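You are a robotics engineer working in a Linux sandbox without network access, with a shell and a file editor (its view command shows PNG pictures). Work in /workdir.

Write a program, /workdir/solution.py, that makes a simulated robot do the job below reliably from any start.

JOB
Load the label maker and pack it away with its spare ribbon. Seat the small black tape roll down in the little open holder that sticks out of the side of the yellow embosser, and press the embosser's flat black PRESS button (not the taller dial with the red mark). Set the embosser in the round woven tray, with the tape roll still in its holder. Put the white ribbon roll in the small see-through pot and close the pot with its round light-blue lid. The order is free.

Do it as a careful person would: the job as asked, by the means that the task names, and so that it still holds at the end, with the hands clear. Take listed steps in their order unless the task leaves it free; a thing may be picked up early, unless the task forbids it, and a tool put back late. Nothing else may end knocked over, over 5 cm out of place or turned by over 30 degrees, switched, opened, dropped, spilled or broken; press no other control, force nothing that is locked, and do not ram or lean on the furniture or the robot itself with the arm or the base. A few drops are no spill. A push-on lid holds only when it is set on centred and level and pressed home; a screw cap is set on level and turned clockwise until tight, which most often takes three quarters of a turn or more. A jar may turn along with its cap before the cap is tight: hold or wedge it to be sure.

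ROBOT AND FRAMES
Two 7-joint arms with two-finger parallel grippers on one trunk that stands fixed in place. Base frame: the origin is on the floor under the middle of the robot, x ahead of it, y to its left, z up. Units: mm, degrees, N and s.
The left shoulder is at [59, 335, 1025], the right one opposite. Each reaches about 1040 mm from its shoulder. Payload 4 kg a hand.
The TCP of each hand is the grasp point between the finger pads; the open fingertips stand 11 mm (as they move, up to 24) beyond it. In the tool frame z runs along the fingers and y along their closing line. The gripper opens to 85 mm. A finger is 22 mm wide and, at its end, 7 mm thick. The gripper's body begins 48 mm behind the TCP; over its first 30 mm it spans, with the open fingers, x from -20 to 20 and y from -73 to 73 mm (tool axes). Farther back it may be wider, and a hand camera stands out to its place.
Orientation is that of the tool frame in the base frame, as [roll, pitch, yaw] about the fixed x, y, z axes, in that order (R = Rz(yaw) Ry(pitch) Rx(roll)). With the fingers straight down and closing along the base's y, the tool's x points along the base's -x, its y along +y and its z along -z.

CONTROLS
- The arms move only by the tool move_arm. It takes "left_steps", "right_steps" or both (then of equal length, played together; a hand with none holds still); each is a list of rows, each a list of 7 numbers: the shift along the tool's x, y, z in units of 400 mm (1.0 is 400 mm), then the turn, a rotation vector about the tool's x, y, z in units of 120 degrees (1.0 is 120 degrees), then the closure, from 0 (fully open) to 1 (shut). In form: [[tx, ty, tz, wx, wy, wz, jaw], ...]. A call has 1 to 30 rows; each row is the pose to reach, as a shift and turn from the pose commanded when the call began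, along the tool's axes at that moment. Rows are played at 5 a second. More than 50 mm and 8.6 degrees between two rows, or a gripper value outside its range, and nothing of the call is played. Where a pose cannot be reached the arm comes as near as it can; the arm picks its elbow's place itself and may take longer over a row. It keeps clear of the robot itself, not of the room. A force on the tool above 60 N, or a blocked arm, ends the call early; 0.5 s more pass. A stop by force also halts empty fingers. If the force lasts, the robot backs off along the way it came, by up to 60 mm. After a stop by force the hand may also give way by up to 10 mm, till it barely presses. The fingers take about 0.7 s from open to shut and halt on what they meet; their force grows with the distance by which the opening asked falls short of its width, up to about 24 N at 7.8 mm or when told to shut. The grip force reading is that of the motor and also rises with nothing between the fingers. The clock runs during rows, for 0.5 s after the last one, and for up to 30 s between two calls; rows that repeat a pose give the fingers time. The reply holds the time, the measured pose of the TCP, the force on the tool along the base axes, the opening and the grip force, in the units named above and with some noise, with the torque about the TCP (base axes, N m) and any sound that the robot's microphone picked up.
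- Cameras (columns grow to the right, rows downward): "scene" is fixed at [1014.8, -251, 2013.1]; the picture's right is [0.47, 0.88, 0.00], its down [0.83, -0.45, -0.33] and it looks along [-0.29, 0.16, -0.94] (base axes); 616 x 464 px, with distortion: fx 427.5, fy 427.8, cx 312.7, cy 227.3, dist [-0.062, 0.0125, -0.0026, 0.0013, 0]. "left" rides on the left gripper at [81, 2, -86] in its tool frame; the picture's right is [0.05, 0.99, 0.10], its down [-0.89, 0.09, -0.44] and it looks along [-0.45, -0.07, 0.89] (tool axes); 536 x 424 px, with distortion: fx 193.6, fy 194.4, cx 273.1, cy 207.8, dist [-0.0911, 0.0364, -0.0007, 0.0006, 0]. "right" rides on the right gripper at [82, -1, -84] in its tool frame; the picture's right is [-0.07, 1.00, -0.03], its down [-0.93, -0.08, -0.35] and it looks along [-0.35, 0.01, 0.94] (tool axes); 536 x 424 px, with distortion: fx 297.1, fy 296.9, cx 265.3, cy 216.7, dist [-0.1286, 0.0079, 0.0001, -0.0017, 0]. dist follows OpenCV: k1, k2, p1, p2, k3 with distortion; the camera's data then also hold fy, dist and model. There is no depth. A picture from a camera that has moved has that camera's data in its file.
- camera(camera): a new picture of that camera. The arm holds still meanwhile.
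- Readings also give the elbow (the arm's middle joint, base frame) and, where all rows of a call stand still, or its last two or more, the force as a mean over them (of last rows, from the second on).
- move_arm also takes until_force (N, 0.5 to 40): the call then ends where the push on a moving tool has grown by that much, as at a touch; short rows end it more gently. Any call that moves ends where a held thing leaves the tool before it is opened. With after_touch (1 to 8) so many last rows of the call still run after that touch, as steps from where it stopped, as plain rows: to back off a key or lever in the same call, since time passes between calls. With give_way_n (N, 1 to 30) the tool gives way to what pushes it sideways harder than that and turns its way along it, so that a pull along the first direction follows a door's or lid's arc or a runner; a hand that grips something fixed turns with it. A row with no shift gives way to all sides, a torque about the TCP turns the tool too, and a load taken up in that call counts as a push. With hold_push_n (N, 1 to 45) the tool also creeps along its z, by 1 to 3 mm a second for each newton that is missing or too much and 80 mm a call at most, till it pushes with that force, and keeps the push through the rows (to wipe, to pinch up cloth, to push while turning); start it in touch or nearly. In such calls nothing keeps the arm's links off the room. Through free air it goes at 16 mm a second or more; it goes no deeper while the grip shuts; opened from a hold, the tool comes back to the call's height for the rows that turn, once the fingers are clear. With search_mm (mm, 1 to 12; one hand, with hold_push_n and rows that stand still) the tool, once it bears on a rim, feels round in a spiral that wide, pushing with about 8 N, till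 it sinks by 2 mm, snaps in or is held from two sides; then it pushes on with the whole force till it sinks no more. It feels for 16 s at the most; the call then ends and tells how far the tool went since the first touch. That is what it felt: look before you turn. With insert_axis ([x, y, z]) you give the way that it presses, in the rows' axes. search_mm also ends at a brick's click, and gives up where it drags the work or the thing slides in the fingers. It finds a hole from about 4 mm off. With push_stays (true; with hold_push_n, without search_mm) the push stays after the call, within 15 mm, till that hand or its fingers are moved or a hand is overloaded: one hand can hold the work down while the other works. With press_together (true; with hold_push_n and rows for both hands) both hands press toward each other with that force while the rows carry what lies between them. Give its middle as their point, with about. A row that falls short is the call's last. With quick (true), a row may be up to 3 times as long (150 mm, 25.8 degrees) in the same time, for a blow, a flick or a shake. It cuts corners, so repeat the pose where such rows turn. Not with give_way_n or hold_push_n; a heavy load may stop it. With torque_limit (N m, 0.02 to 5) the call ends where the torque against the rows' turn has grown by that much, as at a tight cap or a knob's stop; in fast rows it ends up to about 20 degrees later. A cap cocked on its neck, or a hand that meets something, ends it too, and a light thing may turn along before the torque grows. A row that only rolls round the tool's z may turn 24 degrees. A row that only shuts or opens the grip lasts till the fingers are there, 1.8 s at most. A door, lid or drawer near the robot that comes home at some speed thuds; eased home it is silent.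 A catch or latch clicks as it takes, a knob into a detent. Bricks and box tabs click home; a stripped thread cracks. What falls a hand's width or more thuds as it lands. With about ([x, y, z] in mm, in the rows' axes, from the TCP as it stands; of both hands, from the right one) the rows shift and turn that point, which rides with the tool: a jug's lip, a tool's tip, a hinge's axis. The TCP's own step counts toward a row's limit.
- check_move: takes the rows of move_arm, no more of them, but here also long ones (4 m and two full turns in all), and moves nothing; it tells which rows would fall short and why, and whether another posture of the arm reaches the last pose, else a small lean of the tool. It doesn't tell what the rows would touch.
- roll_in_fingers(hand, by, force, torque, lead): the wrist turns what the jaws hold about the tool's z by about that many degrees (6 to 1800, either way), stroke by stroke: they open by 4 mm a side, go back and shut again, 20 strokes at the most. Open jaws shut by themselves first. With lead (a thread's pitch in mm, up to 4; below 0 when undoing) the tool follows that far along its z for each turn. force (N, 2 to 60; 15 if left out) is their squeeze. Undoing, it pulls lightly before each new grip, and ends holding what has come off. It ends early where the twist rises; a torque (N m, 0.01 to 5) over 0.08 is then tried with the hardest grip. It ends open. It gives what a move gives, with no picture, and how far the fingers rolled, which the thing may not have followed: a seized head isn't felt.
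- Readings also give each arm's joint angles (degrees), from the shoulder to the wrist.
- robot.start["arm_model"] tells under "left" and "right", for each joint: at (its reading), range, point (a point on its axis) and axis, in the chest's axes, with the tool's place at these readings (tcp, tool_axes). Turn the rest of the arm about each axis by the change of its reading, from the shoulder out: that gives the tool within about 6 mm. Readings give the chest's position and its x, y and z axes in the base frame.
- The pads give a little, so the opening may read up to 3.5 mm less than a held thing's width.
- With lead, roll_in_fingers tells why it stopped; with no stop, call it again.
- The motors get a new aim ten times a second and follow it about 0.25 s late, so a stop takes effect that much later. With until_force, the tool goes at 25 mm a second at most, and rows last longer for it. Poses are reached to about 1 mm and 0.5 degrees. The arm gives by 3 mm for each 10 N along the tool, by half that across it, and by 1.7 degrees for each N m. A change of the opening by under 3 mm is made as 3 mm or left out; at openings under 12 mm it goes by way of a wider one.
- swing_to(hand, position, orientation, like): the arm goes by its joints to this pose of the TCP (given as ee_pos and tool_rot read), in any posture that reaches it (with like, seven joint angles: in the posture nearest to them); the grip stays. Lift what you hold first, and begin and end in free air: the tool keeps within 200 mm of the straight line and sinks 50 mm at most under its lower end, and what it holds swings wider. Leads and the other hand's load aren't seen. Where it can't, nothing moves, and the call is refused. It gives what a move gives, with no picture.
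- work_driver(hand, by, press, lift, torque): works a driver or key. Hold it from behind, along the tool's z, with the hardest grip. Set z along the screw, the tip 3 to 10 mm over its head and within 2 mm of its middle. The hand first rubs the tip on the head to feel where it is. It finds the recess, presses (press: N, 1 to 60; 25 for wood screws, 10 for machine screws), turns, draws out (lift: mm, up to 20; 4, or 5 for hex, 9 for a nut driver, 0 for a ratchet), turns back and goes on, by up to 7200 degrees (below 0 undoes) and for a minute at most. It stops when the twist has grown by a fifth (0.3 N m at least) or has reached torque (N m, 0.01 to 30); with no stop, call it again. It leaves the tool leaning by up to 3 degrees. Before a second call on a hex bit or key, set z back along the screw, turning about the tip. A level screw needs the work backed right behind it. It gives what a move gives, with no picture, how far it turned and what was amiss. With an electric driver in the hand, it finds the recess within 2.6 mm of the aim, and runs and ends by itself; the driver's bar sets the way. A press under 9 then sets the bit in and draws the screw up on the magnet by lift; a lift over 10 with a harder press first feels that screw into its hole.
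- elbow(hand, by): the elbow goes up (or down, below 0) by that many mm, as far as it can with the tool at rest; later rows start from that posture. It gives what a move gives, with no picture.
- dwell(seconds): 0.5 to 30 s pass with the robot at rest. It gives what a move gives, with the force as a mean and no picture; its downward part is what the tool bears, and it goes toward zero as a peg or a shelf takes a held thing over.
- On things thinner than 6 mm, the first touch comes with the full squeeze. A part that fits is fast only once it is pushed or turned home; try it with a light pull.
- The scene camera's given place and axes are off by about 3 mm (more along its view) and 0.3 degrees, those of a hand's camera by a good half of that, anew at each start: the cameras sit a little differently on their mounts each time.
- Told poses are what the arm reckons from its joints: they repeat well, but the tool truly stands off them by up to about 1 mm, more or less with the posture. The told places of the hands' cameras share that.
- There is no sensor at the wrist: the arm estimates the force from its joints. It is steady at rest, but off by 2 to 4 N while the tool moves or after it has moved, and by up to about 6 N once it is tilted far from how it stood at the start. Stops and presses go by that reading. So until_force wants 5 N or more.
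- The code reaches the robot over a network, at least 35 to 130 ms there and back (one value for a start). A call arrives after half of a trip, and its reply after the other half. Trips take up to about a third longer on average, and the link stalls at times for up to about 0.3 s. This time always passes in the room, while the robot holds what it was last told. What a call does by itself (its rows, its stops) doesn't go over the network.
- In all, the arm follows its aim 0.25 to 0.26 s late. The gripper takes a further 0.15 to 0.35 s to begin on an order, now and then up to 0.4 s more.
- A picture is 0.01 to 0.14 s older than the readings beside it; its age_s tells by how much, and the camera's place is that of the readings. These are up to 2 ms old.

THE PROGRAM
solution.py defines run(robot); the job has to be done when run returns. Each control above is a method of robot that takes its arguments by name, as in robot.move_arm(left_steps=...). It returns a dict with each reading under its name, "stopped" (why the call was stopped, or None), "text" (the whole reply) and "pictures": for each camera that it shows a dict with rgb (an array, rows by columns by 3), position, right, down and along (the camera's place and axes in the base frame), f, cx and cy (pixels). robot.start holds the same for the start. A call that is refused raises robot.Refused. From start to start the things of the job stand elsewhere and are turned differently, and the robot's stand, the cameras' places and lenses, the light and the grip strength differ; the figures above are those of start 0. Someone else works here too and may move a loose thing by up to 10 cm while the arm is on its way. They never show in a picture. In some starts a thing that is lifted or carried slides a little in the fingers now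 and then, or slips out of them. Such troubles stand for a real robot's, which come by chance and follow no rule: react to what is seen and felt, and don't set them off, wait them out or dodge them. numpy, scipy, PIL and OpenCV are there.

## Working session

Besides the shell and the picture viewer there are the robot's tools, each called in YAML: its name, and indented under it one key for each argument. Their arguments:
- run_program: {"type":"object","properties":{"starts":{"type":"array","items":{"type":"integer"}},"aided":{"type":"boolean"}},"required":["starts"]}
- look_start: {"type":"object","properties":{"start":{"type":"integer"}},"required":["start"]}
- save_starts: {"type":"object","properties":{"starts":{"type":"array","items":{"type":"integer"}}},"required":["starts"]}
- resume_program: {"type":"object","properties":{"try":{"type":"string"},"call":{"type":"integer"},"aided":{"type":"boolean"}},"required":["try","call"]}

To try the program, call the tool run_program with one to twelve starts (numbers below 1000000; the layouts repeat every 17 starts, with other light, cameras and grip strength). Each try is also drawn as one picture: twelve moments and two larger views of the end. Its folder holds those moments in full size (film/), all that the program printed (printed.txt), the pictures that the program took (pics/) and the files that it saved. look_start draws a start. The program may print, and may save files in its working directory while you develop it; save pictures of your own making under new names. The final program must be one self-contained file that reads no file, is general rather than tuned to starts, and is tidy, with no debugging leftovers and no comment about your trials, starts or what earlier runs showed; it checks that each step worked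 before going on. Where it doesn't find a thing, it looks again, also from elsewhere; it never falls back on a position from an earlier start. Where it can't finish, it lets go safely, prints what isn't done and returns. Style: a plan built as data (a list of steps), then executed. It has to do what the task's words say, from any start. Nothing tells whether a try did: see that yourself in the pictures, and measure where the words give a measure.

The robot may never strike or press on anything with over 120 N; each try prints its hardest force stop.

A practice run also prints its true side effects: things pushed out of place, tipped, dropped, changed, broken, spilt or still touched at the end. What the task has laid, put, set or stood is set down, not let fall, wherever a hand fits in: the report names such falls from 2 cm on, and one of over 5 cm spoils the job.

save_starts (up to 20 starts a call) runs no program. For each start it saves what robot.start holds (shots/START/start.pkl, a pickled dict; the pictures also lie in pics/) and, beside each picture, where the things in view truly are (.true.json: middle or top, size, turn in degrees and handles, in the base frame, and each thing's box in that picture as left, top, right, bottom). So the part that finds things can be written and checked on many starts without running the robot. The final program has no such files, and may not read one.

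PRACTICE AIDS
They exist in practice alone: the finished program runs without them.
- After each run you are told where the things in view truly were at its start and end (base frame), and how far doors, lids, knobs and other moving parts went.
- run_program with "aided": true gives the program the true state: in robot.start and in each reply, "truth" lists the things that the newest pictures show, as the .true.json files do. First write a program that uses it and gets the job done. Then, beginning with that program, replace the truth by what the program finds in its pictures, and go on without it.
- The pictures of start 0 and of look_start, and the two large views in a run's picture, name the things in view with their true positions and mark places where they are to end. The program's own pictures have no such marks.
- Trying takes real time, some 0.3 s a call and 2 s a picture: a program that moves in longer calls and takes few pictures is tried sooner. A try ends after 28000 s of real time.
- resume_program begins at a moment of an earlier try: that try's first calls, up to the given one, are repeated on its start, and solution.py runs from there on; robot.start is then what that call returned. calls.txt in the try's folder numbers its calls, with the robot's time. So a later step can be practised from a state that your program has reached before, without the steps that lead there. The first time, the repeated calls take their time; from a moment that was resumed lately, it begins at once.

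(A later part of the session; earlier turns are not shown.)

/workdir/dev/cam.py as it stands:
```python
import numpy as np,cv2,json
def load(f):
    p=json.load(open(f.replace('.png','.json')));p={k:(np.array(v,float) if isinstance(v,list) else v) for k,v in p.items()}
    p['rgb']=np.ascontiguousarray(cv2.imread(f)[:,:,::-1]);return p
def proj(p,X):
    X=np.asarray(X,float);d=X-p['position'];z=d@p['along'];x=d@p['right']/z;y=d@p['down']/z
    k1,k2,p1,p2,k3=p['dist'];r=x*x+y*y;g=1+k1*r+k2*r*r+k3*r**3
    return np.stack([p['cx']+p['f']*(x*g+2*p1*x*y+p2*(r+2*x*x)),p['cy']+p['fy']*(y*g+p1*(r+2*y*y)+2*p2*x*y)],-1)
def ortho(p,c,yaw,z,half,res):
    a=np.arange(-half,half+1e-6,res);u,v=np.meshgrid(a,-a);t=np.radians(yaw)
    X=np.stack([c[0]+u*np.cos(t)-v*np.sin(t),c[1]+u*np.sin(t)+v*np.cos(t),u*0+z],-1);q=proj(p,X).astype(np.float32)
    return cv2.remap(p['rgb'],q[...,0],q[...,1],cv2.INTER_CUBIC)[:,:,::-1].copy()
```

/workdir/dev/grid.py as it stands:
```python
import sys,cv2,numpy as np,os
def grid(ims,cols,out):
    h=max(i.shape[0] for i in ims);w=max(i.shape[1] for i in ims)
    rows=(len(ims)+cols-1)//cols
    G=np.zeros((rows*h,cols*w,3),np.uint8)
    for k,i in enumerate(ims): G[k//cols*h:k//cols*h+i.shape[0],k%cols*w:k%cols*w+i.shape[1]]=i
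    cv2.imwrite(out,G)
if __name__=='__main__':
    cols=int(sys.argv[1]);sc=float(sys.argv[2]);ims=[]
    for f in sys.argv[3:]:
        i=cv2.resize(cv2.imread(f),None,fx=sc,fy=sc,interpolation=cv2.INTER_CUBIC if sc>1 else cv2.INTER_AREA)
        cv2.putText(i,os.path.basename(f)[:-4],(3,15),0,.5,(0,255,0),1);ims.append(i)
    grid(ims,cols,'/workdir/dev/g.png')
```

```bash
cd /workdir; cat src/e_job.py src/f_run.py
```

```text
# ---------------------------------------------------------------- the job

USUAL_COUNTER_HEIGHT = 900.0  # only where the search by touch begins
TRAVEL_HEIGHT = 125.0
SQUEEZE = 12.0
THINGS = ("tray", "embosser", "lid", "pot", "tape", "ribbon")
LOOKOUTS = [("left", (620, 330)), ("left", (760, 300)), ("left", (760, 100)), ("left", (600, 100)),
            ("right", (600, -100)), ("right", (760, -100)), ("right", (780, -330)), ("right", (640, -330))]

Hold = namedtuple("Hold", "hand name grasp position foot view seen")


class Job:
    """What is known of the things, and the actions that change it."""

    def __init__(self, robot):
        self.rig = Rig(robot)
        self.floor, self.floor_felt = USUAL_COUNTER_HEIGHT, False
        self.things = {}
        self.scene_places = {}
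        self.scene_error = np.zeros(3)
        self.trued = set()
        self.mirages = []
        self.bare = None
        self.held = None
        self.clicked = self.snapped = False

    # Getting about

    def rise(self):
        """Lift every hand that is among the things straight up."""
        goals = {}
        for hand, (position, axes) in self.rig.aim.items():
            top = at_height(position, self.floor + TRAVEL_HEIGHT)
            if position[2] < top[2] - 15:
                goals[hand] = top, self.rig.reach[hand].eased(top, axes)
        if goals:
            self.rig.move_all(goals, step=18)

    def park(self, hands=HANDS):
        self.rise()
        goals = {hand: (PARK[hand], NEUTRAL) for hand in hands if norm(self.rig.aim[hand][0] - PARK[hand]) > 20}
        if goals and not self.rig.move_all(goals):
            for hand in goals:
                self.rig.swing_home(hand)

    def get_ready(self):
        for hand in HANDS:
            self.rig.swing_home(hand)

    def is_ready(self):
        return all(norm(self.rig.pose(hand)[0] - PARK[hand]) < 20 for hand in HANDS)

    def go(self, hand, position, axes, **options):
        if not self.rig.move(hand, position, self.rig.reach[hand].eased(position, axes), **options):
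            raise Setback(f"the {hand} arm fell short of a pose")

    def look_at(self, hand, point, axes, slant=6.0, height=TRAVEL_HEIGHT):
        """A picture that has the point in front of the fingers, `slant` degrees off the tool's own direction."""
        self.park([other for other in HANDS if other != hand])
        position, leant = point, axes
        for _ in range(3):
            sight = leant @ [-np.sin(np.radians(slant)), 0.0, np.cos(np.radians(slant))]
            position = point - leant @ self.rig.mount[hand]
            position = position + sight * (self.floor + height - position[2]) / sight[2]
            leant = self.rig.reach[hand].eased(position, leant)
        self.go(hand, position, leant)
        return self.rig.view(hand)

    # Finding things

    def support(self, name, point):
        """The height of what a thing would rest on at a point."""
        tray, embosser, pot = (self.things.get(other) for other in ("tray", "embosser", "pot"))
        heights = [self.floor]
        if tray and name != "tray" and apart(point, tray.foot) < TRAY_FLOOR_RADIUS + 8:
            heights.append(self.floor + TRAY_FLOOR)
        if embosser and name in GOES_TO:
            local = embosser.local(point)[:2]
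            if np.all(np.abs(local) < BODY_HALF):
                heights.append(embosser.foot[2] + HEIGHT["embosser"])
            elif np.all(np.abs(local - HOLDER_AT) < HOLDER_HALF):
                heights.append(embosser.foot[2] + (HOLDER_FLOOR if norm(local - HOLDER_AT) < 5 else HOLDER_RIM - 3))
        if pot and name in GOES_TO and apart(point, pot.foot) < RADIUS["pot"] - 3:
            heights.append(pot.foot[2] + (LID_SEAT if name == "lid" else POT_FLOOR))
        return max(heights)

    def recognise(self, view, name, area, level, expected=None):
        """The likeliest place of a thing in a view, set down on what lies under it; None if it isn't seen."""
        best, highest = None, 0.0
        for place, likeness in sightings(view, name, area, level, expected):
            top = place.foot + HEIGHT[name] * UP
            if name in SCORES and "embosser" in self.things:
                knobs = [self.things["embosser"].point(*knob) for knob in ((BUTTON_AT, BUTTON_TOP), (DIAL_AT, DIAL_TOP))]
                if any(apart(view.at_level(knob, top[2]), top) < 26 for knob in knobs):
                    continue
            if expected:
                likeness /= 1 + apart(place.foot, expected.foot) / 100
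            likeness /= 3 ** sum(other == name and apart(spot_, top) < 25 for other, spot_ in self.mirages)
            if likeness > highest:
                z = self.support(name, top)
                best, highest = Place(at_height(view.at_level(top, z + HEIGHT[name]), z), place.yaw), likeness
        pot = self.things.get("pot")
        if best is None and name == "ribbon" and pot and pot_is_filled(view, pot):
            return Place(pot.foot + POT_FLOOR * UP)
        return best

    def survey(self):
        """With the arms drawn back, bring all places up to date from the scene camera."""
        self.park()
        view = self.rig.view("scene")
        view.position += self.scene_error
        for name in THINGS:
            known = self.things.get(name)
            hidden = name in ("pot", "ribbon") and known and self.is_placed("lid")
            if hidden or (self.held and self.held.name == name):
                continue
            if known and self.recognise(view, name, around(known.foot, 20), known.foot[2]):
                continue
            place = self.recognise(view, name, WORK_AREA, self.floor)
            if place:
                self.things[name] = self.scene_places[name] = place
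        self.bare = BareCounter(view, self.floor, self.things)

    def where(self, name):
        """A thing's place; one that isn't known is sought with the scene camera, then with the hands' cameras."""
        if name not in self.things:
            self.survey()
        over_pot = [("left", self.things["pot"].foot)] if "pot" in self.things else []
        for hand, point in over_pot + LOOKOUTS:
            if name in self.things:
                break
            point = at_height(point, self.floor)
            view = self.look_at(hand, point, leaning(self.rig.reach[hand].azimuth(point), 20), slant=15, height=200)
            place = self.recognise(view, name, around(point, 190), self.floor)
            if place:
                self.things[name] = place
        if name not in self.things:
            raise Setback(f"the {name} is nowhere to be seen")
        return self.things[name]

    def update(self, view, name):
        """Take a thing's place from a hand's picture; gives how far off the former one was."""
        former = self.things[name]
        place = self.recognise(view, name, around(former.foot, 110), former.foot[2], former)
        if place is None:
            self.mirages.append((name, self.things.pop(name).foot))
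            raise Setback(f"the {name} is not where it was")
        self.things[name] = place
        return apart(place.foot, former.foot) + abs(wrap(place.yaw - former.yaw))

    def inspect(self, name, height=TRAVEL_HEIGHT):
        """Look at a thing from above with the nearer hand."""
        for _ in range(3):
            point = self.where(name).foot
            hand = min(HANDS, key=lambda hand: apart(self.rig.reach[hand].shoulder, point))
            self.rig.jaws[hand] = 85.0
            axes = leaning(self.rig.reach[hand].azimuth(point), 15)
            if self.update(self.look_at(hand, point, axes, 15, height), name) < 35:
                return
        raise Setback(f"the {name} doesn't stay put")

    def free_spot(self, reach, near):
        """A bare piece of the counter within easy reach."""
        points = at_height(np.zeros(2), self.floor) + self.bare.points * [1, 1, 0]
        room = np.minimum(self.bare.room, clearance(points[:, :, None], self.things) - 5)
        if "tray" in self.things:
            room = np.minimum(room, apart(points, self.things["tray"].foot) - RADIUS["tray"] - 5)
        merit = (np.minimum(room, 45) - 0.02 * apart(points, near)
                 - 0.15 * np.maximum(apart(points, reach.shoulder) - 720, 0))
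        return points[np.unravel_index(merit.argmax(), merit.shape)]

    def feel_counter(self):
        hand = "left"
        reach = self.rig.reach[hand]
        point = self.free_spot(reach, reach.shoulder)
        axes = plan_press({hand: reach}, point, self.things).axes
        touching = point + axes @ PRESS_OFFSET
        self.rig.jaws[hand] = 0.0
        self.go(hand, touching + 90 * UP, axes)
        early = self.rig.lower(hand, touching + 20 * UP, axes, step=8)
        short = self.rig.lower(hand, touching - 30 * UP, step=3) if not early else 0
        if not 8 < short < 50:
            raise Setback("the counter was not felt")
        self.floor += self.rig.pose(hand)[0][2] - touching[2] - 0.5
        self.floor_felt = True
        self.things = {}

    def true_up_camera(self, hand):
        """A hand's camera sits off mostly along its view; two looks at a roll from different sides tell how far."""
        reach = self.rig.reach[hand]
        rolls = [name for name in ("ribbon", "tape") if name in self.things] or ["ribbon"]
        name = min(rolls, key=lambda roll: apart(self.where(roll).foot, reach.shoulder))
        axes = leaning(reach.azimuth(self.things[name].foot), 22)
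        self.rig.jaws[hand] = 85.0
        tops, drifts = [], []
        for slant in (2, 36):
            view = self.look_at(hand, self.things[name].foot, axes, slant)
            self.update(view, name)
            tops.append(self.things[name].foot + HEIGHT[name] * UP)
            along, ray = view.axes[:, 2], tops[-1] - view.position
            drifts.append(along - ray * along[2] / ray[2])
        mismatch, slope = tops[0] - tops[1], drifts[1] - drifts[0]
        shift = mismatch @ slope / (slope @ slope)
        if abs(shift) > 18 or norm(mismatch - shift * slope) > 2:
            raise Setback(f"two looks at the {name} disagree")
        self.rig.camera_shift[hand] += shift
        self.trued.add(hand)

    # The embosser

    def carry_embosser(self):
        """It is wider than the jaws open, so both hands press it between their shut fingers."""
        self.inspect("tray", height=190)
        self.inspect("embosser")
        self.correct_scene("embosser")
        for _ in range(4):
            if in_tray(self.things):
                return
            carry = plan_carry(self.rig.reach, self.things, self.bare)
            if carry.goal is None:
                raise Setback("there is no way to hold the embosser")
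            if self.stand_over_embosser(carry):
                self.move_embosser(carry)
                self.inspect("embosser")

    def correct_scene(self, name):
        """A thing seen from close by tells the scene camera's offset, which all its other places share."""
        error = (self.things[name].foot - self.scene_places.get(name, self.things[name]).foot) * [1, 1, 0]
        if norm(error) < 20:
            self.scene_error += error
            for other, place in self.scene_places.items():
                if self.things.get(other) is place:
                    self.things[other] = Place(place.foot + error, place.yaw)
        self.scene_places = {}

    @staticmethod
    def hold_poses(carry, place, off, up=0.0):
        turn = turn_z(place.yaw)
        return {hand: (place.foot + turn @ (position + off * normal) + up * UP, turn @ axes)
                for hand, (position, axes, normal) in carry.holds.items()}

    def stand_over_embosser(self, carry):
        """Bring both hands above their holds; False if the embosser is no longer under them."""
        rig = self.rig
        self.rise()
        rig.jaws = dict.fromkeys(HANDS, 0.0)
        for off, up in ((60, 95), (STAND_OFF, CARRY_LIFT)):
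            poses = self.hold_poses(carry, self.things["embosser"], off, up)
            if not rig.move_all({hand: (at, rig.reach[hand].eased(at, axes)) for hand, (at, axes) in poses.items()}):
                raise Setback("the arms fell short of the embosser")
        planned = self.things["embosser"]
        if self.update(rig.view("right"), "embosser") > 8:
            return False
        self.things["embosser"] = planned
        return True

    def check_squeeze(self, carry, place):
        turn = turn_z(place.yaw)
        given = np.mean([self.rig.give(hand) @ turn @ hold[2] for hand, hold in carry.holds.items()])
        if abs(given - SQUEEZE) > SQUEEZE / 2:
            self.rig.move_all({hand: (position + (given + STAND_OFF) * turn @ carry.holds[hand][2], axes)
                               for hand, (position, axes) in self.rig.aim.items()}, step=5)
            raise Setback("the embosser is not between the hands")

    def glide(self, carry, start, end):
        """Move the raised embosser level from over one place to over another."""
        turn = wrap(end.yaw - start.yaw)
        count = int(max(apart(start.foot, end.foot) / 14, abs(turn) / 2.5)) + 1
        way = [self.hold_poses(carry, Place(start.foot + share * (end.foot - start.foot), start.yaw + share * turn),
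                               -SQUEEZE, carry.lift) for share in np.linspace(0, 1, count + 1)[1:]]
        if not self.rig.play({hand: [poses[hand] for poses in way] for hand in HANDS}):
            return False
        self.check_squeeze(carry, end)
        return True

    def move_embosser(self, carry):
        rig, source, goal = self.rig, self.things["embosser"], carry.goal
        if not rig.move_all(self.hold_poses(carry, source, STAND_OFF), step=6, until_force=8):
            if not rig.move_all(self.hold_poses(carry, source, STAND_OFF), step=3, until_force=8):
                raise Setback("something is in the way beside the embosser")
        rig.move_all(self.hold_poses(carry, source, -SQUEEZE), step=2.5, hold=1)
        self.check_squeeze(carry, source)
        rig.move_all(self.hold_poses(carry, source, -SQUEEZE, carry.lift), step=8)
        self.check_squeeze(carry, source)
        above = Place(at_height(goal.foot, source.foot[2]), goal.yaw)
        if not self.glide(carry, source, above):
            goal = source
        elif goal.foot[2] > source.foot[2] and not self.tray_is_under(Place(above.foot + carry.lift * UP, goal.yaw)):
            self.glide(carry, above, source)
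            goal = source
        rig.move_all(self.hold_poses(carry, Place(at_height(goal.foot, source.foot[2]), goal.yaw), -SQUEEZE, carry.lift),
                     step=12)
        rig.move_all(self.hold_poses(carry, goal, -SQUEEZE, 12), step=8)
        rig.move_all(self.hold_poses(carry, goal, -SQUEEZE, -1), step=3, hold=1)
        rig.move_all(self.hold_poses(carry, goal, STAND_OFF - 2, 1), step=3)
        rig.move_all(self.hold_poses(carry, goal, STAND_OFF, 50), step=12)
        self.things["embosser"] = goal

    def tray_is_under(self, embosser):
        view = self.rig.view("right")
        view.hide(np.vstack([footprint(embosser), footprint(embosser, HEIGHT["embosser"])]))
        planned = self.things["tray"]
        seen = self.recognise(view, "tray", around(planned.foot, 110), self.floor, planned)
        return seen is not None and apart(seen.foot, planned.foot) < 12

    def embosser_in_tray(self):
        return {"tray", "embosser"} <= set(self.things) and in_tray(self.things)

    # The small things

    def is_placed(self, name):
        if (self.held and self.held.name == name) or not {name, GOES_TO[name]} <= set(self.things):
            return False
        slack = {"tape": 5.0, "ribbon": 18.0, "lid": 5.0}[name]
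        return apart(self.things[name].foot, destination(name, self.things)) < slack

    def pick_up(self, name):
        if self.held:
            return
        rig = self.rig
        for _ in range(3):
            self.where(GOES_TO[name])
            point = self.where(name).foot + HEIGHT[name] * UP
            _, hand, lean, axes = grasp = plan_grasp(rig.reach, name, self.things, self.bare)
            rig.jaws[hand] = OPENING[name]
            if self.update(self.look_at(hand, point, axes), name) < 15:
                break
        if self.is_placed(name):
            return
        place = self.things[name]
        position = place.foot + axes @ grip_offset(name, lean)
        self.go(hand, position + max(self.floor + HOVER - place.foot[2], 25) * UP, axes)
        if rig.lower(hand, position, axes, step=6, force=7) > 3:
            raise Setback(f"something is in the way at the {name}")
        view = rig.view(hand)
        if not stands_at(view, name, place):
            raise Setback(f"the {name} is not between the fingers")
        self.held = Hold(hand, name, grasp, rig.pose(hand)[0], place.foot, view, fit(view, name, place)[0])
        rig.set_jaws(hand, 0.0)
        self.check_grip()

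    def check_grip(self):
        hold = self.held
        if abs(self.rig.gap(hold.hand) - 2 * RADIUS[hold.name]) > 5:
            self.held = None
            self.rig.set_jaws(hold.hand, OPENING[hold.name])
            del self.things[hold.name]
            raise Setback(f"the {hold.name} is not in the fingers")

    def held_offset(self, view):
        """From the held thing's foot to the TCP, in tool axes, as a view shows it; it is blanked out there."""
        hold = self.held
        self.check_grip()
        now, share = fit(view.placed_like(hold.view), hold.name, hold.seen)
        if share < 0.5 or norm(now.foot - hold.seen.foot) > 9:
            self.set_aside()
            raise Setback(f"the {hold.name} has shifted in the fingers")
        offset = (hold.position - hold.foot - (now.foot - hold.seen.foot)) @ hold.grasp.axes
        position, axes = self.rig.pose(hold.hand)
        rim = RADIUS[hold.name] * circle(16)
        view.hide(position + (np.vstack([rim, rim + HEIGHT[hold.name] * UP]) @ hold.grasp.axes - offset) @ axes.T)
        return offset

    def put_in_place(self, name):
        if not self.held:
            return
        rig, hand, grasp, target = self.rig, self.held.hand, self.held.grasp, GOES_TO[name]
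        for _ in range(3):
            self.where(target)
            cost, axes = (part[LEANS == grasp.lean][0] for part in put_options(rig.reach[hand], name, self.things))
            if cost > grasp.cost + 40:
                self.set_aside()
                raise Setback(f"the {target} calls for another grasp")
            view = self.look_at(hand, entrance(name, self.things), axes)
            offset = self.held_offset(view)
            if self.update(view, target) < 15:
                break
        rim, goal = entrance(name, self.things), destination(name, self.things)
        aside = -35 * heading(bearing(axes[:, 0])) * (name == "lid")  # the lid would hide the pot
        self.go(hand, at_height(rim, self.floor + HOVER) + aside + axes @ offset, axes, step=20)
        if rig.lower(hand, rim + 12 * UP + aside + axes @ offset, axes, step=6):
            raise Setback(f"the {name} met something on its way down")
        view = rig.view(hand)
        lead = axes @ self.held_offset(view) - rig.give(hand) * [1, 1, 0]
        if not stands_at(view, target, self.things[target]):
            raise Setback(f"the {target} is no longer under the {name}")
        rig.move(hand, rim + 10 * UP + lead, step=10)
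        if name == "lid":
            self.lower_lid(hand, goal + lead)
        elif rig.lower(hand, rim + (1 - GRIP_HEIGHT[name]) * UP + lead, step=2.5) > 2.5:
            raise Setback(f"the {name} met the rim")
        self.held = None
        self.things[name] = Place(goal)
        rig.set_jaws(hand, RELEASE[name])
        self.rise()
        rig.jaws[hand] = 85.0
        view = self.look_at(hand, rim, axes, slant=min(grasp.lean, 25))
        if name != "lid":
            self.update(view, target)
        self.update(view, name)

    def lower_lid(self, hand, seated):
        self.rig.heard = ""
        short = self.rig.lower(hand, seated - 12 * UP, step=2, force=5)
        if not 7 < short < 15:
            raise Setback("the lid didn't go over the pot's rim")
        self.snapped = "snap" in self.rig.heard

    def set_aside(self):
        """Set the held thing down on a bare piece of the counter."""
        rig, hold = self.rig, self.held
        reach = rig.reach[hold.hand]
        self.things.pop(hold.name, None)
        self.things[hold.name] = place = Place(self.free_spot(reach, hold.foot))
        axes = pick_options(reach, hold.name, self.things, self.bare)[1][LEANS == hold.grasp.lean][0]
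        position = place.foot + axes @ grip_offset(hold.name, hold.grasp.lean)
        self.rise()
        self.go(hold.hand, at_height(position, self.floor + TRAVEL_HEIGHT), axes)
        rig.lower(hold.hand, position, axes, step=5)
        self.held = None
        rig.set_jaws(hold.hand, OPENING[hold.name])

    # Pressing

    def press(self, name, locate, sound):
        """Push straight down on a point of a thing, harder and harder; True once the sound is heard."""
        rig = self.rig
        others = without(self.things, "embosser", "tape") if name == "embosser" else without(self.things, "lid", "pot")
        for _ in range(3):
            point = locate(self.where(name))
            _, hand, _, axes = plan_press(rig.reach, point, others)
            rig.jaws[hand] = 85.0
            if self.update(self.look_at(hand, point, axes), name) < 15:
                break
        touching = locate(self.things[name]) + axes @ PRESS_OFFSET
        rig.jaws[hand] = 0.0
        self.go(hand, touching + 30 * UP, axes, step=15)
        if rig.lower(hand, touching + 4 * UP, axes, step=6):
            raise Setback(f"something stands above the {name}")
        rig.heard = ""
        for depth in range(5, 43, 4):
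            pressed = rig.move(hand, touching - depth * UP, step=3)
            if sound in rig.heard or not pressed or rig.pose(hand)[0][2] < touching[2] - 8:
                break
        rig.move(hand, touching + 20 * UP, step=8)
        return sound in rig.heard

    def press_button(self):
        self.clicked = self.press("embosser", lambda place: place.point(BUTTON_AT, BUTTON_TOP), "click")

    def press_lid(self):
        if self.is_placed("lid") and not self.snapped:
            self.snapped = self.press("lid", lambda place: place.foot + HEIGHT["lid"] * UP, "snap")

    def pot_is_closed(self):
        return self.snapped and self.is_placed("lid")

    def let_go(self):
        if self.held:
            self.set_aside()
        self.park()


# ---------------------------------------------------------------- the plan

Step = namedtuple("Step", "outcome actions check needs")
ATTEMPTS = 6


def build_plan(job):
    """The steps: what each brings about, its actions, the check that it did, and the step that it builds on."""
    ready = Step("the arms are ready", [job.get_ready], job.is_ready, None)
    counter = Step("the counter's height is known", [job.survey, job.feel_counter, job.survey],
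                   lambda: job.floor_felt, ready)
    cameras = [Step(f"the {hand} camera is trued up", [partial(job.true_up_camera, hand)],
                    partial(job.trued.issuperset, [hand]), counter) for hand in HANDS]
    tray = Step("the embosser stands in the tray", [job.carry_embosser], job.embosser_in_tray, counter)
    tape = Step("the tape roll sits in its holder", [partial(job.pick_up, "tape"), partial(job.put_in_place, "tape")],
                partial(job.is_placed, "tape"), counter)
    button = Step("the PRESS button has been pressed", [job.press_button], lambda: job.clicked, tape)
    ribbon = Step("the ribbon roll lies in the pot",
                  [partial(job.pick_up, "ribbon"), partial(job.put_in_place, "ribbon")],
                  partial(job.is_placed, "ribbon"), counter)
    lid = Step("the pot is closed with its lid",
               [partial(job.pick_up, "lid"), partial(job.put_in_place, "lid"), job.press_lid],
               job.pot_is_closed, ribbon)
    return [ready, counter, *cameras, tray, tape, button, ribbon, lid]


def attempt(actions, troubles):
    try:
        for action in actions:
            action()
    except troubles as trouble:
        print(f"Setback: {trouble}")
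        return False
    return True


def run(robot):
    job = Job(robot)
    troubles = (Setback, robot.Refused)
    plan = build_plan(job)
    done = []
    for step in plan:
        if step.needs is None or step.needs in done:
            for count in range(ATTEMPTS):
                fresh_look = [job.survey] if count and job.floor_felt else []
                if attempt(fresh_look + step.actions, troubles) and step.check():
                    done.append(step)
                    break
            else:
                attempt([job.let_go], troubles)
    attempt([job.let_go, job.survey], troubles)
    for step in plan:
        print(f"{'Done' if step in done and step.check() else 'Not done'}: {step.outcome}")
```

```bash
cd /workdir; cat dev/aid.py dev/build.sh dev/log.sh dev/pics.py; dev/log.sh 012_start1
```

```text
# ======== development wrappers
import traceback, json as _json
np.set_printoptions(suppress=True, precision=1, linewidth=200)
NAMES={'embossing tape roll':'tape','ribbon roll':'ribbon','lid':'lid','weaning pot':'pot','seagrass tray':'tray','tape embosser':'embosser'}
RAW={};TRUE={};LOG=[];N=[0];JOB=[None]
def take_truth(t):
    RAW.clear()
    for x in t or []:
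        n=NAMES.get(x['name'])
        if n:
            RAW[n]=x
            p=Place(at_height(x['centre'],x['foot_top_z'][0]),x['yaw'] if n=='embosser' else 0.)
            if n=='embosser': p=Place(p.point([-21.5,0]),p.yaw)
            if n in TRUE and apart(TRUE[n].foot,p.foot)>3: print(f'      ~ {n} now {p.foot} (was {TRUE[n].foot}) tilt {x.get("tilt")}')
            TRUE[n]=p
class Spy:
    def __init__(s,r): s._r=r;s.start=r.start;s.Refused=r.Refused;take_truth(r.start.get('truth'))
    def __getattr__(s,k):
        f=getattr(s._r,k)
        def g(**kw):
            N[0]+=1;r=f(**kw)
            if k=='camera': take_truth(r.get('truth'));r['pictures'][kw['camera']]['id']=f"{N[0]:03d}_{kw['camera']}"
            else:
                x=[l[:150] for l in r['text'].split('\n') if not l.startswith(('left_','right_','time','chest','stopped','truth')) and 'joints allow' not in l and l.strip()]
                hs=[h for h in HANDS if h+'_steps' in kw]
                if r['stopped'] or any('heard' in l or 'reach' in l for l in x): print(f"    #{N[0]} t{r['time_s']}",(r['stopped'] or '')[:130],x,[(r[h+'_ee_pos'],r[h+'_wrist_force'],r[h+'_finger_gap']) for h in hs])
            return r
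        return g
def wrapm(cls,name,after=None):
    f=getattr(cls,name)
    def g(self,*a,**k):
        if after is None: print(f"#{N[0]} t{self.rig.reply['time_s']} {name}",*[x for x in a if isinstance(x,str)])
        r=f(self,*a,**k)
        if after: after(self,r,*a,**k)
        return r
    setattr(cls,name,g)
for m in ('survey','feel_counter','carry_embosser','move_embosser','pick_up','put_in_place','press','set_aside','inspect'):
    if hasattr(Job,m): wrapm(Job,m)
def _view(self,v,cam):
    LOG.append(dict(kind='view',id=v.picture['id'],gap=self.gap(cam) if cam in HANDS else 0,shift=self.camera_shift.get(cam,0),true={k:[*p.foot,p.yaw,RAW.get(k,{}).get('tilt',-1)] for k,p in TRUE.items()}))
wrapm(Rig,'view',_view)
def _rec(self,r,view,name,area,level,expected=None):
    t=TRUE.get(name);LOG.append(dict(kind='rec',id=view.picture['id'],name=name,area=np.array(area).tolist(),level=float(level)))
    if r is None: print('   ',view.picture['id'],name,'NOT SEEN',t and t.foot);return
    l=max([x[1] for x in sightings(view,name,around(r.foot,20),level,expected)],default=0)
    print('   ',view.picture['id'],name,r.foot,f'{r.yaw:.1f} like {l:.2f}',*(['err',r.foot-t.foot,f'{wrap(r.yaw-t.yaw):.1f} tilt',RAW.get(name,{}).get('tilt')] if t else []))
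wrapm(Job,'recognise',_rec)
_ho=Job.held_offset
def _off(self,view):
    h=self.held;now,share=fit(view.placed_like(h.view),h.name,h.seen);p,A=self.rig.pose(h.hand)
    LOG.append(dict(kind='held',id=view.picture['id'],then=h.view.picture['id'],name=h.name,foot=h.foot.tolist()))
    print('   ',view.picture['id'],'held lean',h.grasp.lean,'seen-above',h.seen.foot-h.foot,'delta',now.foot-h.seen.foot,f'share {share:.2f} offset',(h.position-h.foot-now.foot+h.seen.foot)@h.grasp.axes,*(['true',(p-RAW[h.name]['centre'])@A+HEIGHT[h.name]/2*UP@h.grasp.axes,'tilt',RAW[h.name]['tilt']] if h.name in RAW else []))
    return _ho(self,view)
Job.held_offset=_off
_sa=stands_at
def stands_at(view,name,place):
    f,sh=fit_at_height(view,name,place);print('   ',view.picture['id'],'stands_at',name,f.foot-place.foot,f'{sh:.2f}');return _sa(view,name,place)
wrapm(Job,'true_up_camera',lambda s,r,h:print('    camera shift',h,round(s.rig.camera_shift[h],1)))
wrapm(Job,'check_squeeze',lambda s,r,*a:print('    give',[s.rig.give(h) for h in HANDS]))
wrapm(Job,'feel_counter',lambda s,r:print('    floor',round(s.floor,1),TRUE.get('tray') and TRUE['tray'].foot[2]))
wrapm(Rig,'lower',lambda s,r,h,*a,**k:print(f'    lower short {r:.1f} give',s.give(h)))
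_pc=plan_carry
def plan_carry(*a):
    c=_pc(*a);print(f'    carry cost {c.cost:.0f}',c.goal,c.lift);return c
_run=run
def run(robot):
    try: _run(Spy(robot))
    except Exception: print('CRASH',traceback.format_exc())
    _json.dump(LOG,open('log.json','w'),default=float);print('calls',N[0]);print(' '*2500)
ATTEMPTS=3
#!/bin/bash
cd /workdir; cat src/*.py > solution.py; [ "$1" = dev ] && cat dev/aid.py >> solution.py; python -m py_compile solution.py; rm -rf __pycache__; wc -l solution.py
#!/bin/bash
sed -e 's/stopped in row \([0-9]*\) (\([a-z]*\) hand): the force on the tool changed by as much as was asked[^[]*/TOUCH row \1 \2 /' /workdir/runs/$1/printed.txt | grep -v '^ *$' | awk '!(/_scene/ && !/NOT SEEN/)' | cut -c1-${2:-230}
import sys,json,glob,cv2,numpy as np
from grid import grid
def files(run):
    L=[x for x in json.load(open(f'/workdir/runs/{run}/log.json')) if x['kind']=='view']
    F=[f for f in sorted(glob.glob(f'/workdir/runs/{run}/pics/*.png')) if '/000_' not in f]
    return {x['id']:(f,x) for x,f in zip(L,F)}
if __name__=='__main__':
    cols=int(sys.argv[1]);sc=float(sys.argv[2]);ims=[]
    for a in sys.argv[3:]:
        if 'start' in a: F=files(a);run=a;continue
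        k=[k for k in F if int(k.split('_')[0])==int(a)][0]
        i=cv2.resize(cv2.imread(F[k][0]),None,fx=sc,fy=sc,interpolation=cv2.INTER_CUBIC if sc>1 else cv2.INTER_AREA)
        cv2.putText(i,run+' '+k,(3,15),0,.5,(0,255,0),1);ims.append(i)
    grid(ims,cols,'/workdir/dev/g.png')
#2 t16.7 survey
#3 t16.7 feel_counter
    lower short 0.0 give [-0.  -0.5 -0.2]
    #6 t28.2 TOUCH row 10 left [] [([652.2, 454.3, 923.3], [-1.3, 0.0, 1.8], 0.0)]
    #7 t29.4 TOUCH row 3 left [] [([652.1, 454.1, 923.3], [-1.2, -0.1, 1.2], 0.0)]
    lower short 28.8 give [0. 0. 0.]
    floor 898.3 899.0
#7 t29.4 survey
    012_left ribbon [607.3  -9.9 898.3] 0.0 like 1.50 err [ 2.3 -0.9 -0.7] 0.0 tilt 0
    014_left ribbon [605.8  -9.2 898.3] 0.0 like 1.50 err [ 0.8 -0.2 -0.7] 0.0 tilt 0
    camera shift left 2.3
    017_right ribbon [604.8  -5.9 898.3] -0.0 like 1.46 err [-0.2  3.1 -0.7] -0.0 tilt 0
    019_right ribbon [604.6  -5.7 898.3] 0.0 like 1.50 err [-0.4  3.3 -0.7] 0.0 tilt 0
    camera shift right 0.2
#19 t48.9 carry_embosser
#19 t48.9 inspect tray
    021_right tray [ 775.5 -287.2  898.3] -0.0 like 0.71 err [ 1.5  3.8 -0.7] -0.0 tilt 0
#21 t52.1 inspect embosser
    024_left embosser [781.1  -9.6 898.3] -5.1 like 1.48 err [ 0.6 -0.5 -0.7] -0.1 tilt 0
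    carry cost 46 Place(foot=array([ 750.1, -291.2,  903.6]), yaw=10) 66.0
    027_right embosser [778.8  -7.8 898.3] -5.3 like 0.88 err [-1.7  1.3 -0.7] -0.3 tilt 0
#27 t67.8 move_embosser
    give [array([ 2.5, 12.2,  1. ]), array([  1. , -11.5,   1.2])]
    give [array([ 3.5, 11.5, -2.4]), array([  2.3, -12. ,  -2.4])]
    give [array([ 3.1, 10.8, -3.2]), array([  0.3, -13.4,  -1. ])]
      ~ embosser now [ 749.7 -294.   957. ] (was [780.6  -9.1 899. ]) tilt 2
    032_right tray [ 773.1 -288.3  898.3] -0.0 like 0.17 err [-0.9  2.7 -0.7] -0.0 tilt 0
#37 t89.0 inspect embosser
    041_right embosser [ 750.5 -289.5  903.6] 8.7 like 1.45 err [ 0.7  2.8 -1.4] -0.3 tilt 0
#41 t99.5 pick_up tape
    043_right tape [663.6 -10.8 898.3] -0.0 like 1.50 err [-0.4  3.2 -0.7] -0.0 tilt 0
    lower short 0.0 give [ 0.8 -0.   0.9]
    046_right stands_at tape [ 0.2 -0.4  0. ] 0.93
#47 t109.1 put_in_place tape
      ~ tape now [ 725. -277.  995.] (was [664. -14. 899.]) tilt 0
    050_right held lean 15 seen-above [-1.6 -1.9 -5.3] delta [-1.7  1.  -2. ] share 1.00 offset [  6.8   2.3 -31.8] true [  7.   -0.8 -28.9] tilt 0
    050_right embosser [ 750.6 -289.4  903.6] 8.8 like 1.42 err [ 0.9  2.9 -1.4] -0.2 tilt 0
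    lower short 0.0 give [ 0.4 -1.1  0.6]
      ~ tape now [ 813. -263.  937.] (was [ 725. -277.  995.]) tilt 0
    053_right held lean 15 seen-above [-1.6 -1.9 -5.3] delta [-1.4  1.2 -0.7] share 0.91 offset [  6.2   2.3 -30.7] true [  7.    0.  -29.9] tilt 0
    053_right stands_at embosser [ 1.4 -0.8  0. ] 0.27
Setback: the embosser is no longer under the tape
#53 t117.7 survey
      ~ tape now [ 425. -410. 1079.] (was [ 813. -263.  937.]) tilt 10
#56 t124.1 pick_up tape
#56 t124.1 put_in_place tape
      ~ tape now [ 726. -276.  995.] (was [ 425. -410. 1079.]) tilt 0
    058_right held lean 15 seen-above [-1.6 -1.9 -5.3] delta [-1.7  1.  -2.1] share 1.00 offset [  6.9   2.3 -31.9] true [  6.3  -0.3 -29.3] tilt 0
    058_right embosser [ 751.  -289.2  903.6] 8.8 like 1.44 err [ 1.2  3.2 -1.4] -0.2 tilt 0
    lower short 0.0 give [ 0.4 -0.9  1.4]
      ~ tape now [ 813. -262.  938.] (was [ 726. -276.  995.]) tilt 0
    061_right held lean 15 seen-above [-1.6 -1.9 -5.3] delta [-1.6  1.  -1.1] share 0.94 offset [  6.5   2.2 -31. ] true [  7.2   0.6 -29.8] tilt 0
    061_right stands_at embosser [ 1.4 -1.1  0. ] 0.27
Setback: the embosser is no longer under the tape
#61 t131.8 survey
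      ~ tape now [ 424. -410. 1078.] (was [ 813. -262.  938.]) tilt 10
#64 t137.4 pick_up tape
#64 t137.4 put_in_place tape
      ~ tape now [ 725. -275.  993.] (was [ 424. -410. 1078.]) tilt 0
    066_right held lean 15 seen-above [-1.6 -1.9 -5.3] delta [-1.7  1.  -2. ] share 1.00 offset [  6.9   2.3 -31.8] true [  6.7  -0.  -28.5] tilt 0
    066_right embosser [ 750.9 -289.2  903.6] 8.8 like 1.39 err [ 1.1  3.2 -1.4] -0.2 tilt 0
    lower short 0.0 give [ 0.1 -1.   1.2]
      ~ tape now [ 813. -263.  938.] (was [ 725. -275.  993.]) tilt 0
    069_right held lean 15 seen-above [-1.6 -1.9 -5.3] delta [-1.3  1.3 -0.4] share 0.94 offset [  6.    2.3 -30.4] true [  7.1  -0.2 -29.5] tilt 0
    069_right stands_at embosser [ 1.1 -0.9  0. ] 0.27
Setback: the embosser is no longer under the tape
#69 t144.5 set_aside
    lower short 0.0 give [1.1 0.1 1.1]
#75 t160.3 pick_up ribbon
      ~ tape now [671. -13. 899.] (was [ 813. -263.  938.]) tilt 0
    077_left ribbon [606.   -9.2 898.3] 0.0 like 1.50 err [ 1.  -0.2 -0.7] 0.0 tilt 0
    lower short 0.0 give [-0.3  0.3 -0.8]
      ~ ribbon now [660. -90. 899.] (was [605.  -9. 899.]) tilt 0
    080_left stands_at ribbon [ 1.7 -3.2  0. ] 0.00
Setback: the ribbon is not between the fingers
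#80 t170.0 survey
    083_scene ribbon NOT SEEN [660. -90. 899.]
#83 t176.1 pick_up ribbon
    085_left ribbon [661.7 -89.9 898.3] 0.0 like 1.50 err [ 1.7  0.1 -0.7] 0.0 tilt 0
    lower short 0.0 give [-0.1  0.   0.3]
    088_left stands_at ribbon [-0.8 -0.1  0. ] 1.00
#89 t189.5 put_in_place ribbon
      ~ ribbon now [529. 345. 987.] (was [660. -90. 899.]) tilt 0
    092_left held lean 12 seen-above [-0.8 -0.1 -0.1] delta [ 0.1  0.4 -0.6] share 0.84 offset [  4.4   0.4 -36.8] true [  5.3   0.1 -36.1] tilt 0
    092_left pot [609.6 341.  898.3] 0.0 like 1.50 err [ 0.6 -0.  -0.7] 0.0 tilt 0
    lower short 0.0 give [ 0.1 -0.2  0.1]
      ~ ribbon now [609. 340. 959.] (was [529. 345. 987.]) tilt 0
    095_left held lean 12 seen-above [-0.8 -0.1 -0.1] delta [ 0.1  0.3 -0.4] share 0.86 offset [  4.2   0.4 -36.6] true [  4.8  -0.4 -35.4] tilt 0
    095_left stands_at pot [ 0.2 -0.4  0. ] 0.80
    lower short 0.0 give [-0.2 -0.2 -0.6]
    101_left pot [609.8 340.8 898.3] -0.0 like 1.50 err [ 0.8 -0.2 -0.7] -0.0 tilt 0
    101_left stands_at pot [ 0. -0.  0.] 1.00
    101_left ribbon [609.8 340.8 902.3] 0.0 like 0.00 err [ 1.8  1.8 -0.7] 0.0 tilt 0
#101 t205.6 pick_up lid
    103_left lid [643.7 179.8 898.3] 0.0 like 1.50 err [ 0.7 -0.2 -0.7] 0.0 tilt 0
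    lower short 0.0 give [-0.5 -0.  -0.2]
    106_left stands_at lid [-0.1 -0.3  0. ] 1.00
#107 t214.5 put_in_place lid
      ~ lid now [ 538.  344. 1004.] (was [643. 180. 899.]) tilt 0
    110_left held lean 3 seen-above [-0.9 -0.1 -1. ] delta [-1.3  0.3 -0.3] share 0.54 offset [  1.    0.1 -19.4] true [  1.4   1.  -18.5] tilt 0
    110_left pot [609.4 340.9 898.3] 0.0 like 1.50 err [ 0.4 -0.1 -0.7] 0.0 tilt 0
    lower short 0.0 give [-0.6 -0.1 -0.2]
      ~ lid now [574. 340. 958.] (was [ 538.  344. 1004.]) tilt 0
    113_left held lean 3 seen-above [-0.9 -0.1 -1. ] delta [ 0.7 -0.1  0.7] share 0.62 offset [ -1.1   0.2 -18.5] true [  0.8   0.  -18.6] tilt 0
    113_left stands_at pot [ 0.1 -0.3  0. ] 1.00
    #115 t225.2 TOUCH row 11 left [] [([607.6, 340.2, 960.5], [-0.8, 0.2, 1.1], 70.0)]
    #116 t226.6 TOUCH row 4 left [] [([607.7, 340.3, 960.5], [-0.4, 0.1, 0.7], 70.0)]
    lower short 12.8 give [0. 0. 0.]
      ~ lid now [608. 340. 942.] (was [574. 340. 958.]) tilt 0
    120_left lid [608.8 340.8 941.3] -0.0 like 1.50 err [ 0.8  0.8 -0.7] -0.0 tilt 0
#120 t230.9 press lid snap
    122_left lid [609.1 340.5 941.3] -0.0 like 1.50 err [ 1.1  0.5 -0.7] -0.0 tilt 0
    lower short 0.0 give [-0.1  0.4 -0.5]
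    #128 t240.1  ['heard: snap'] [([618.1, 341.2, 973.6], [-3.6, 1.3, 20.9], 0.0)]
#131 t244.7 survey
Done: the arms are ready
Done: the counter's height is known
Done: the left camera is trued up
Done: the right camera is trued up
Done: the embosser stands in the tray
Not done: the tape roll sits in its holder
Not done: the PRESS button has been pressed
Done: the ribbon roll lies in the pot
Done: the pot is closed with its lid
calls 132
```

```bash
cd /workdir/dev; python pics.py 3 1 012_start1 43 46 50 53 83 110; cat draw.py lib.py; ../dev/log.sh 012_start5
```

```text
from lib import *
from cam import load
from grid import grid
def draw(v,n,p,size=460,tag='',layer=None):
    E=np.vstack(outline(n,p,v.position));off,clear,px=edge_offsets(v,E,2.5)
    a=v.project(E[:,:3]);b=v.project(E[:,:3]+off[:,None]*E[:,3:6])
    c=(a.min(0)+a.max(0))/2;half=np.ptp(a,axis=0).max()*.62+3;k=size/2/half
    M=np.array([[k,0,size/2-k*c[0]],[0,k,size/2-k*c[1]]])
    src=np.ascontiguousarray(v.picture['rgb'][:,:,::-1]).astype(np.uint8)
    if layer is not None: src=np.repeat(np.clip(np.nan_to_num(v.layers[...,1:2])*300+40,0,255).astype(np.uint8),3,2)
    src[np.isnan(v.layers[...,0]),0]=90
    im=cv2.warpAffine(src,M,(size,size),flags=cv2.INTER_CUBIC)
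    for x,y,cl in zip(a,b,clear):
        cv2.circle(im,tuple(np.rint(M@[*x,1]).astype(int)),1,(255,0,0),-1)
        if np.isfinite(cl): cv2.circle(im,tuple(np.rint(M@[*y,1]).astype(int)),2,(0,255,0) if cl>.6 else (0,0,255),-1)
    cv2.putText(im,tag,(3,15),0,.5,(0,255,0),1)
    return im
def mask(v,pos,axes,gap):
    points,tip=hand_points(gap),tip_length(gap)
    for side in (-1,1):
        for low,high in ((tip-31,tip),(tip-49,tip-29),(-70,tip-43)):
            v.hide(pos+points[(side*points[:,1]>=0)&(points[:,2]>=low)&(points[:,2]<=high)]@axes.T)
def hand_view(f,gap):
    s=int(f.split('start')[1].split('/')[0]);v=View(load(f'../runs/{f}.png'));h=f.split('_')[-1];st=start(s);v0=View(st['pictures'][h])
    A0=Rotation.from_euler('xyz',st[h+'_tool_rot'],degrees=True).as_matrix();A=v.axes@v0.axes.T@A0
    mask(v,v.position-A@A0.T@(v0.position-st[h+'_ee_pos']),A,gap);return v,truth(s)
import glob,json,pickle,sys,time
def source(parts='abcdef'):
    return '\n'.join(open(f).read().rstrip('\n')+'\n' for f in sorted(glob.glob('/workdir/src/*.py')) if f.split('/')[-1][0] in parts)
exec(compile(source(),'src','exec'))
NAMES={'embossing tape roll':'tape','ribbon roll':'ribbon','lid':'lid','weaning pot':'pot','seagrass tray':'tray','tape embosser':'embosser'}
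def to_places(t):
    o={}
    for x in t:
        n=NAMES.get(x['name'])
        if n:
            p=Place(at_height(x['centre'],x['foot_top_z'][0]),x['yaw'])
            if n=='embosser': p=Place(p.point([-21.5,0]),p.yaw)
            o[n]=p
    return o
def truth(s):
    o={}
    for f in glob.glob('/workdir/shots/*/pics/000_*.true.json'):
        if int(f.split('/')[3])%17==s%17: o.update(to_places(json.load(open(f))['things']))
    return o
def start(s): return pickle.load(open(f'/workdir/shots/{s}/start.pkl','rb'))
#2 t13.8 survey
#3 t13.8 feel_counter
    lower short 0.0 give [-0.1 -0.4 -0.3]
    #6 t24.7 TOUCH row 8 left [] [([632.6, 287.3, 930.1], [-1.5, -1.7, 1.5], 0.0)]
    #7 t25.8 TOUCH row 3 left [] [([632.6, 287.3, 930.1], [-1.7, -0.7, 2.3], 0.0)]
    lower short 35.6 give [0. 0. 0.]
    floor 905.1 906.0
#7 t25.8 survey
    012_left tape [646.1 203.6 905.1] 0.0 like 1.50 err [ 3.1  1.6 -0.9] 0.0 tilt 0
    014_left tape [645.9 203.5 905.1] 0.0 like 1.50 err [ 2.9  1.5 -0.9] 0.0 tilt 0
    camera shift left 0.3
    017_right ribbon [619.2 111.4 905.1] 0.0 like 1.50 err [ 0.2  1.4 -0.9] 0.0 tilt 0
    019_right ribbon [618.5 110.9 905.1] -0.0 like 1.50 err [-0.5  0.9 -0.9] -0.0 tilt 0
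    camera shift right 1.2
#19 t44.0 carry_embosser
#19 t44.0 inspect tray
    021_right tray [ 731.3 -261.5  905.1] 0.0 like 0.73 err [ 0.3  1.5 -0.9] 0.0 tilt 0
#21 t47.9 inspect embosser
    024_left embosser [763.8  64.1 905.1] 100.2 like 1.48 err [ 3.1  1.2 -0.9] 0.2 tilt 0
    carry cost 13 Place(foot=array([ 720. , -254. ,  910.4]), yaw=100) 66.0
    027_right embosser [760.9  64.4 905.1] 100.0 like 0.79 err [ 0.2  1.5 -0.9] 0.0 tilt 0
#27 t62.7 move_embosser
    give [array([-0.3, 12.4,  0.1]), array([  4.2, -11.4,   2.3])]
    give [array([ 1.1, 12.1, -3.8]), array([  4.1, -11.7,  -1.5])]
    give [array([ 2.2, 11.7, -4.6]), array([  3.4, -12.9,  -0.9])]
      ~ embosser now [ 719.  -256.3  965. ] (was [760.7  62.8 906. ]) tilt 1
    032_right tray [ 730.1 -261.4  905.1] 0.0 like 0.37 err [-0.9  1.6 -0.9] 0.0 tilt 0
#37 t84.1 inspect embosser
    041_right embosser [ 717.5 -252.4  910.4] 98.9 like 1.40 err [ 0.1  1.8 -1.6] -0.1 tilt 0
#41 t92.0 pick_up tape
    043_right tape [642.9 204.1 905.1] -0.0 like 1.50 err [-0.1  2.1 -0.9] -0.0 tilt 0
    lower short 0.0 give [-0.6  1.4  1.9]
    046_right stands_at tape [-0.3 -1.1  0. ] 0.92
#47 t102.4 put_in_place tape
      ~ tape now [656. -90. 997.] (was [643. 202. 906.]) tilt 5
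    050_right held lean 24 seen-above [-1.6 -2.3 -6.1] delta [-1.6  3.1  0.1] share 1.00 offset [  8.7   2.  -31. ] true [  9.5   0.6 -31.4] tilt 5
    050_right embosser [ 718.3 -253.1  910.4] 98.9 like 0.89 err [ 0.9  1.1 -1.6] -0.1 tilt 0
    lower short 0.0 give [0.1 0.8 1.2]
      ~ tape now [ 686. -189.  943.] (was [656. -90. 997.]) tilt 0
    053_right held lean 24 seen-above [-1.6 -2.3 -6.1] delta [-1.7  3.1 -0. ] share 0.83 offset [  8.9   2.  -31. ] true [  9.9  -0.4 -30. ] tilt 0
    053_right stands_at embosser [-0.5 -0.7  0. ] 0.96
    lower short 0.0 give [0.  1.2 1.4]
    059_right embosser [ 717.8 -253.3  910.4] 98.7 like 1.12 err [ 0.4  0.9 -1.6] -0.3 tilt 0
    059_right tape [ 686.7 -189.5  920.1] -0.0 like 0.97 err [ 0.7  0.5 -1.9] -0.0 tilt 0
#59 t119.9 press embosser click
    061_right embosser [ 717.7 -253.   910.4] 98.9 like 0.87 err [ 0.3  1.3 -1.6] -0.1 tilt 0
    lower short 0.0 give [0.5 1.3 0.6]
    #64 t128.6  ['heard: click'] [([682.1, -257.7, 986.3], [-2.4, 2.0, 5.4], 0.0)]
#65 t130.0 pick_up ribbon
    069_left ribbon [621.7 110.  905.1] -0.0 like 1.50 err [ 2.7  0.  -0.9] -0.0 tilt 0
    lower short 0.0 give [-0.3  1.1  0.7]
      ~ ribbon now [618. 183. 906.] (was [619. 110. 906.]) tilt 0
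    072_left stands_at ribbon [4.9 0.2 0. ] 0.00
Setback: the ribbon is not between the fingers
#72 t142.0 survey
    075_scene ribbon NOT SEEN [618. 183. 906.]
#75 t147.4 pick_up ribbon
    077_left ribbon [620.9 182.7 905.1] 0.0 like 1.50 err [ 2.9 -0.3 -0.9] 0.0 tilt 0
    lower short 0.0 give [-0.5  0.4  0.1]
    080_left stands_at ribbon [-0.1 -0.4  0. ] 0.96
#81 t158.5 put_in_place ribbon
      ~ ribbon now [673. 237. 995.] (was [618. 183. 906.]) tilt 0
    084_left held lean 6 seen-above [-0.4 -0.2 -0.7] delta [ 0.5  1.4 -1. ] share 0.75 offset [  1.    1.4 -36.5] true [  2.1   1.1 -35.2] tilt 0
    084_left pot [739.3 234.2 905.1] -0.0 like 1.50 err [ 2.3  1.2 -0.9] -0.0 tilt 0
    lower short 0.0 give [-0.1  0.3  0.2]
      ~ ribbon now [737. 233. 966.] (was [673. 237. 995.]) tilt 0
    087_left held lean 6 seen-above [-0.4 -0.2 -0.7] delta [ 0.6  1.4 -0.9] share 0.80 offset [  0.9   1.4 -36.4] true [  2.9  -0.4 -34.9] tilt 0
    087_left stands_at pot [ 0.8 -0.1  0. ] 0.87
    lower short 0.0 give [-0.4  0.7 -0.1]
    093_left pot [739.7 234.3 905.1] 0.0 like 1.50 err [ 2.7  1.3 -0.9] 0.0 tilt 0
    093_left stands_at pot [0. 0. 0.] 1.00
    093_left ribbon [739.7 234.3 909.1] 0.0 like 0.00 err [ 1.7 -0.7 -0.9] 0.0 tilt 0
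#93 t172.6 pick_up lid
    095_left lid [646.4 379.  905.1] 0.0 like 1.50 err [ 2.4  2.  -0.9] 0.0 tilt 0
    lower short 0.0 give [-0.3  0.2  0. ]
    098_left stands_at lid [ 0.4 -0.4  0. ] 1.00
#99 t181.9 put_in_place lid
      ~ lid now [ 670.  239. 1011.] (was [644. 377. 906.]) tilt 0
    102_left held lean 6 seen-above [-1.4 -0.7 -2.9] delta [-0.1  2.  -0.1] share 1.00 offset [ -0.    1.7 -20.1] true [  2.6  -0.4 -19.8] tilt 0
    102_left pot [739.3 234.2 905.1] 0.0 like 1.50 err [ 2.3  1.2 -0.9] 0.0 tilt 0
    lower short 0.0 give [ 0.   0.2 -0.3]
      ~ lid now [701. 238. 965.] (was [ 670.  239. 1011.]) tilt 0
    105_left held lean 6 seen-above [-1.4 -0.7 -2.9] delta [-0.9  2.1 -1.2] share 0.78 offset [  0.9   1.9 -21. ] true [  3.4  -0.1 -19.6] tilt 0
    105_left stands_at pot [ 0.3 -0.1  0. ] 1.00
    #107 t192.4 TOUCH row 10 left [] [([738.1, 232.4, 967.7], [-1.6, -0.1, 1.6], 69.9)]
    #108 t193.8 TOUCH row 4 left [] [([737.4, 232.8, 967.8], [0.1, -1.7, 1.4], 69.9)]
    lower short 10.7 give [0. 0. 0.]
      ~ lid now [737. 233. 948.] (was [701. 238. 965.]) tilt 0
    112_left lid [739.1 234.2 948.1] -0.0 like 1.46 err [2.1 1.2 0.1] -0.0 tilt 0
#112 t198.1 press lid snap
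    114_left lid [738.9 234.5 948.1] 0.0 like 1.50 err [1.9 1.5 0.1] 0.0 tilt 0
    lower short 0.0 give [ 0.5 -0.4 -0.4]
    #121 t208.1  ['heard: snap'] [([746.2, 233.6, 981.2], [-4.5, -0.2, 23.7], 0.0)]
#124 t214.7 survey
Done: the arms are ready
Done: the counter's height is known
Done: the left camera is trued up
Done: the right camera is trued up
Done: the embosser stands in the tray
Done: the tape roll sits in its holder
Done: the PRESS button has been pressed
Done: the ribbon roll lies in the pot
Done: the pot is closed with its lid
calls 125
```

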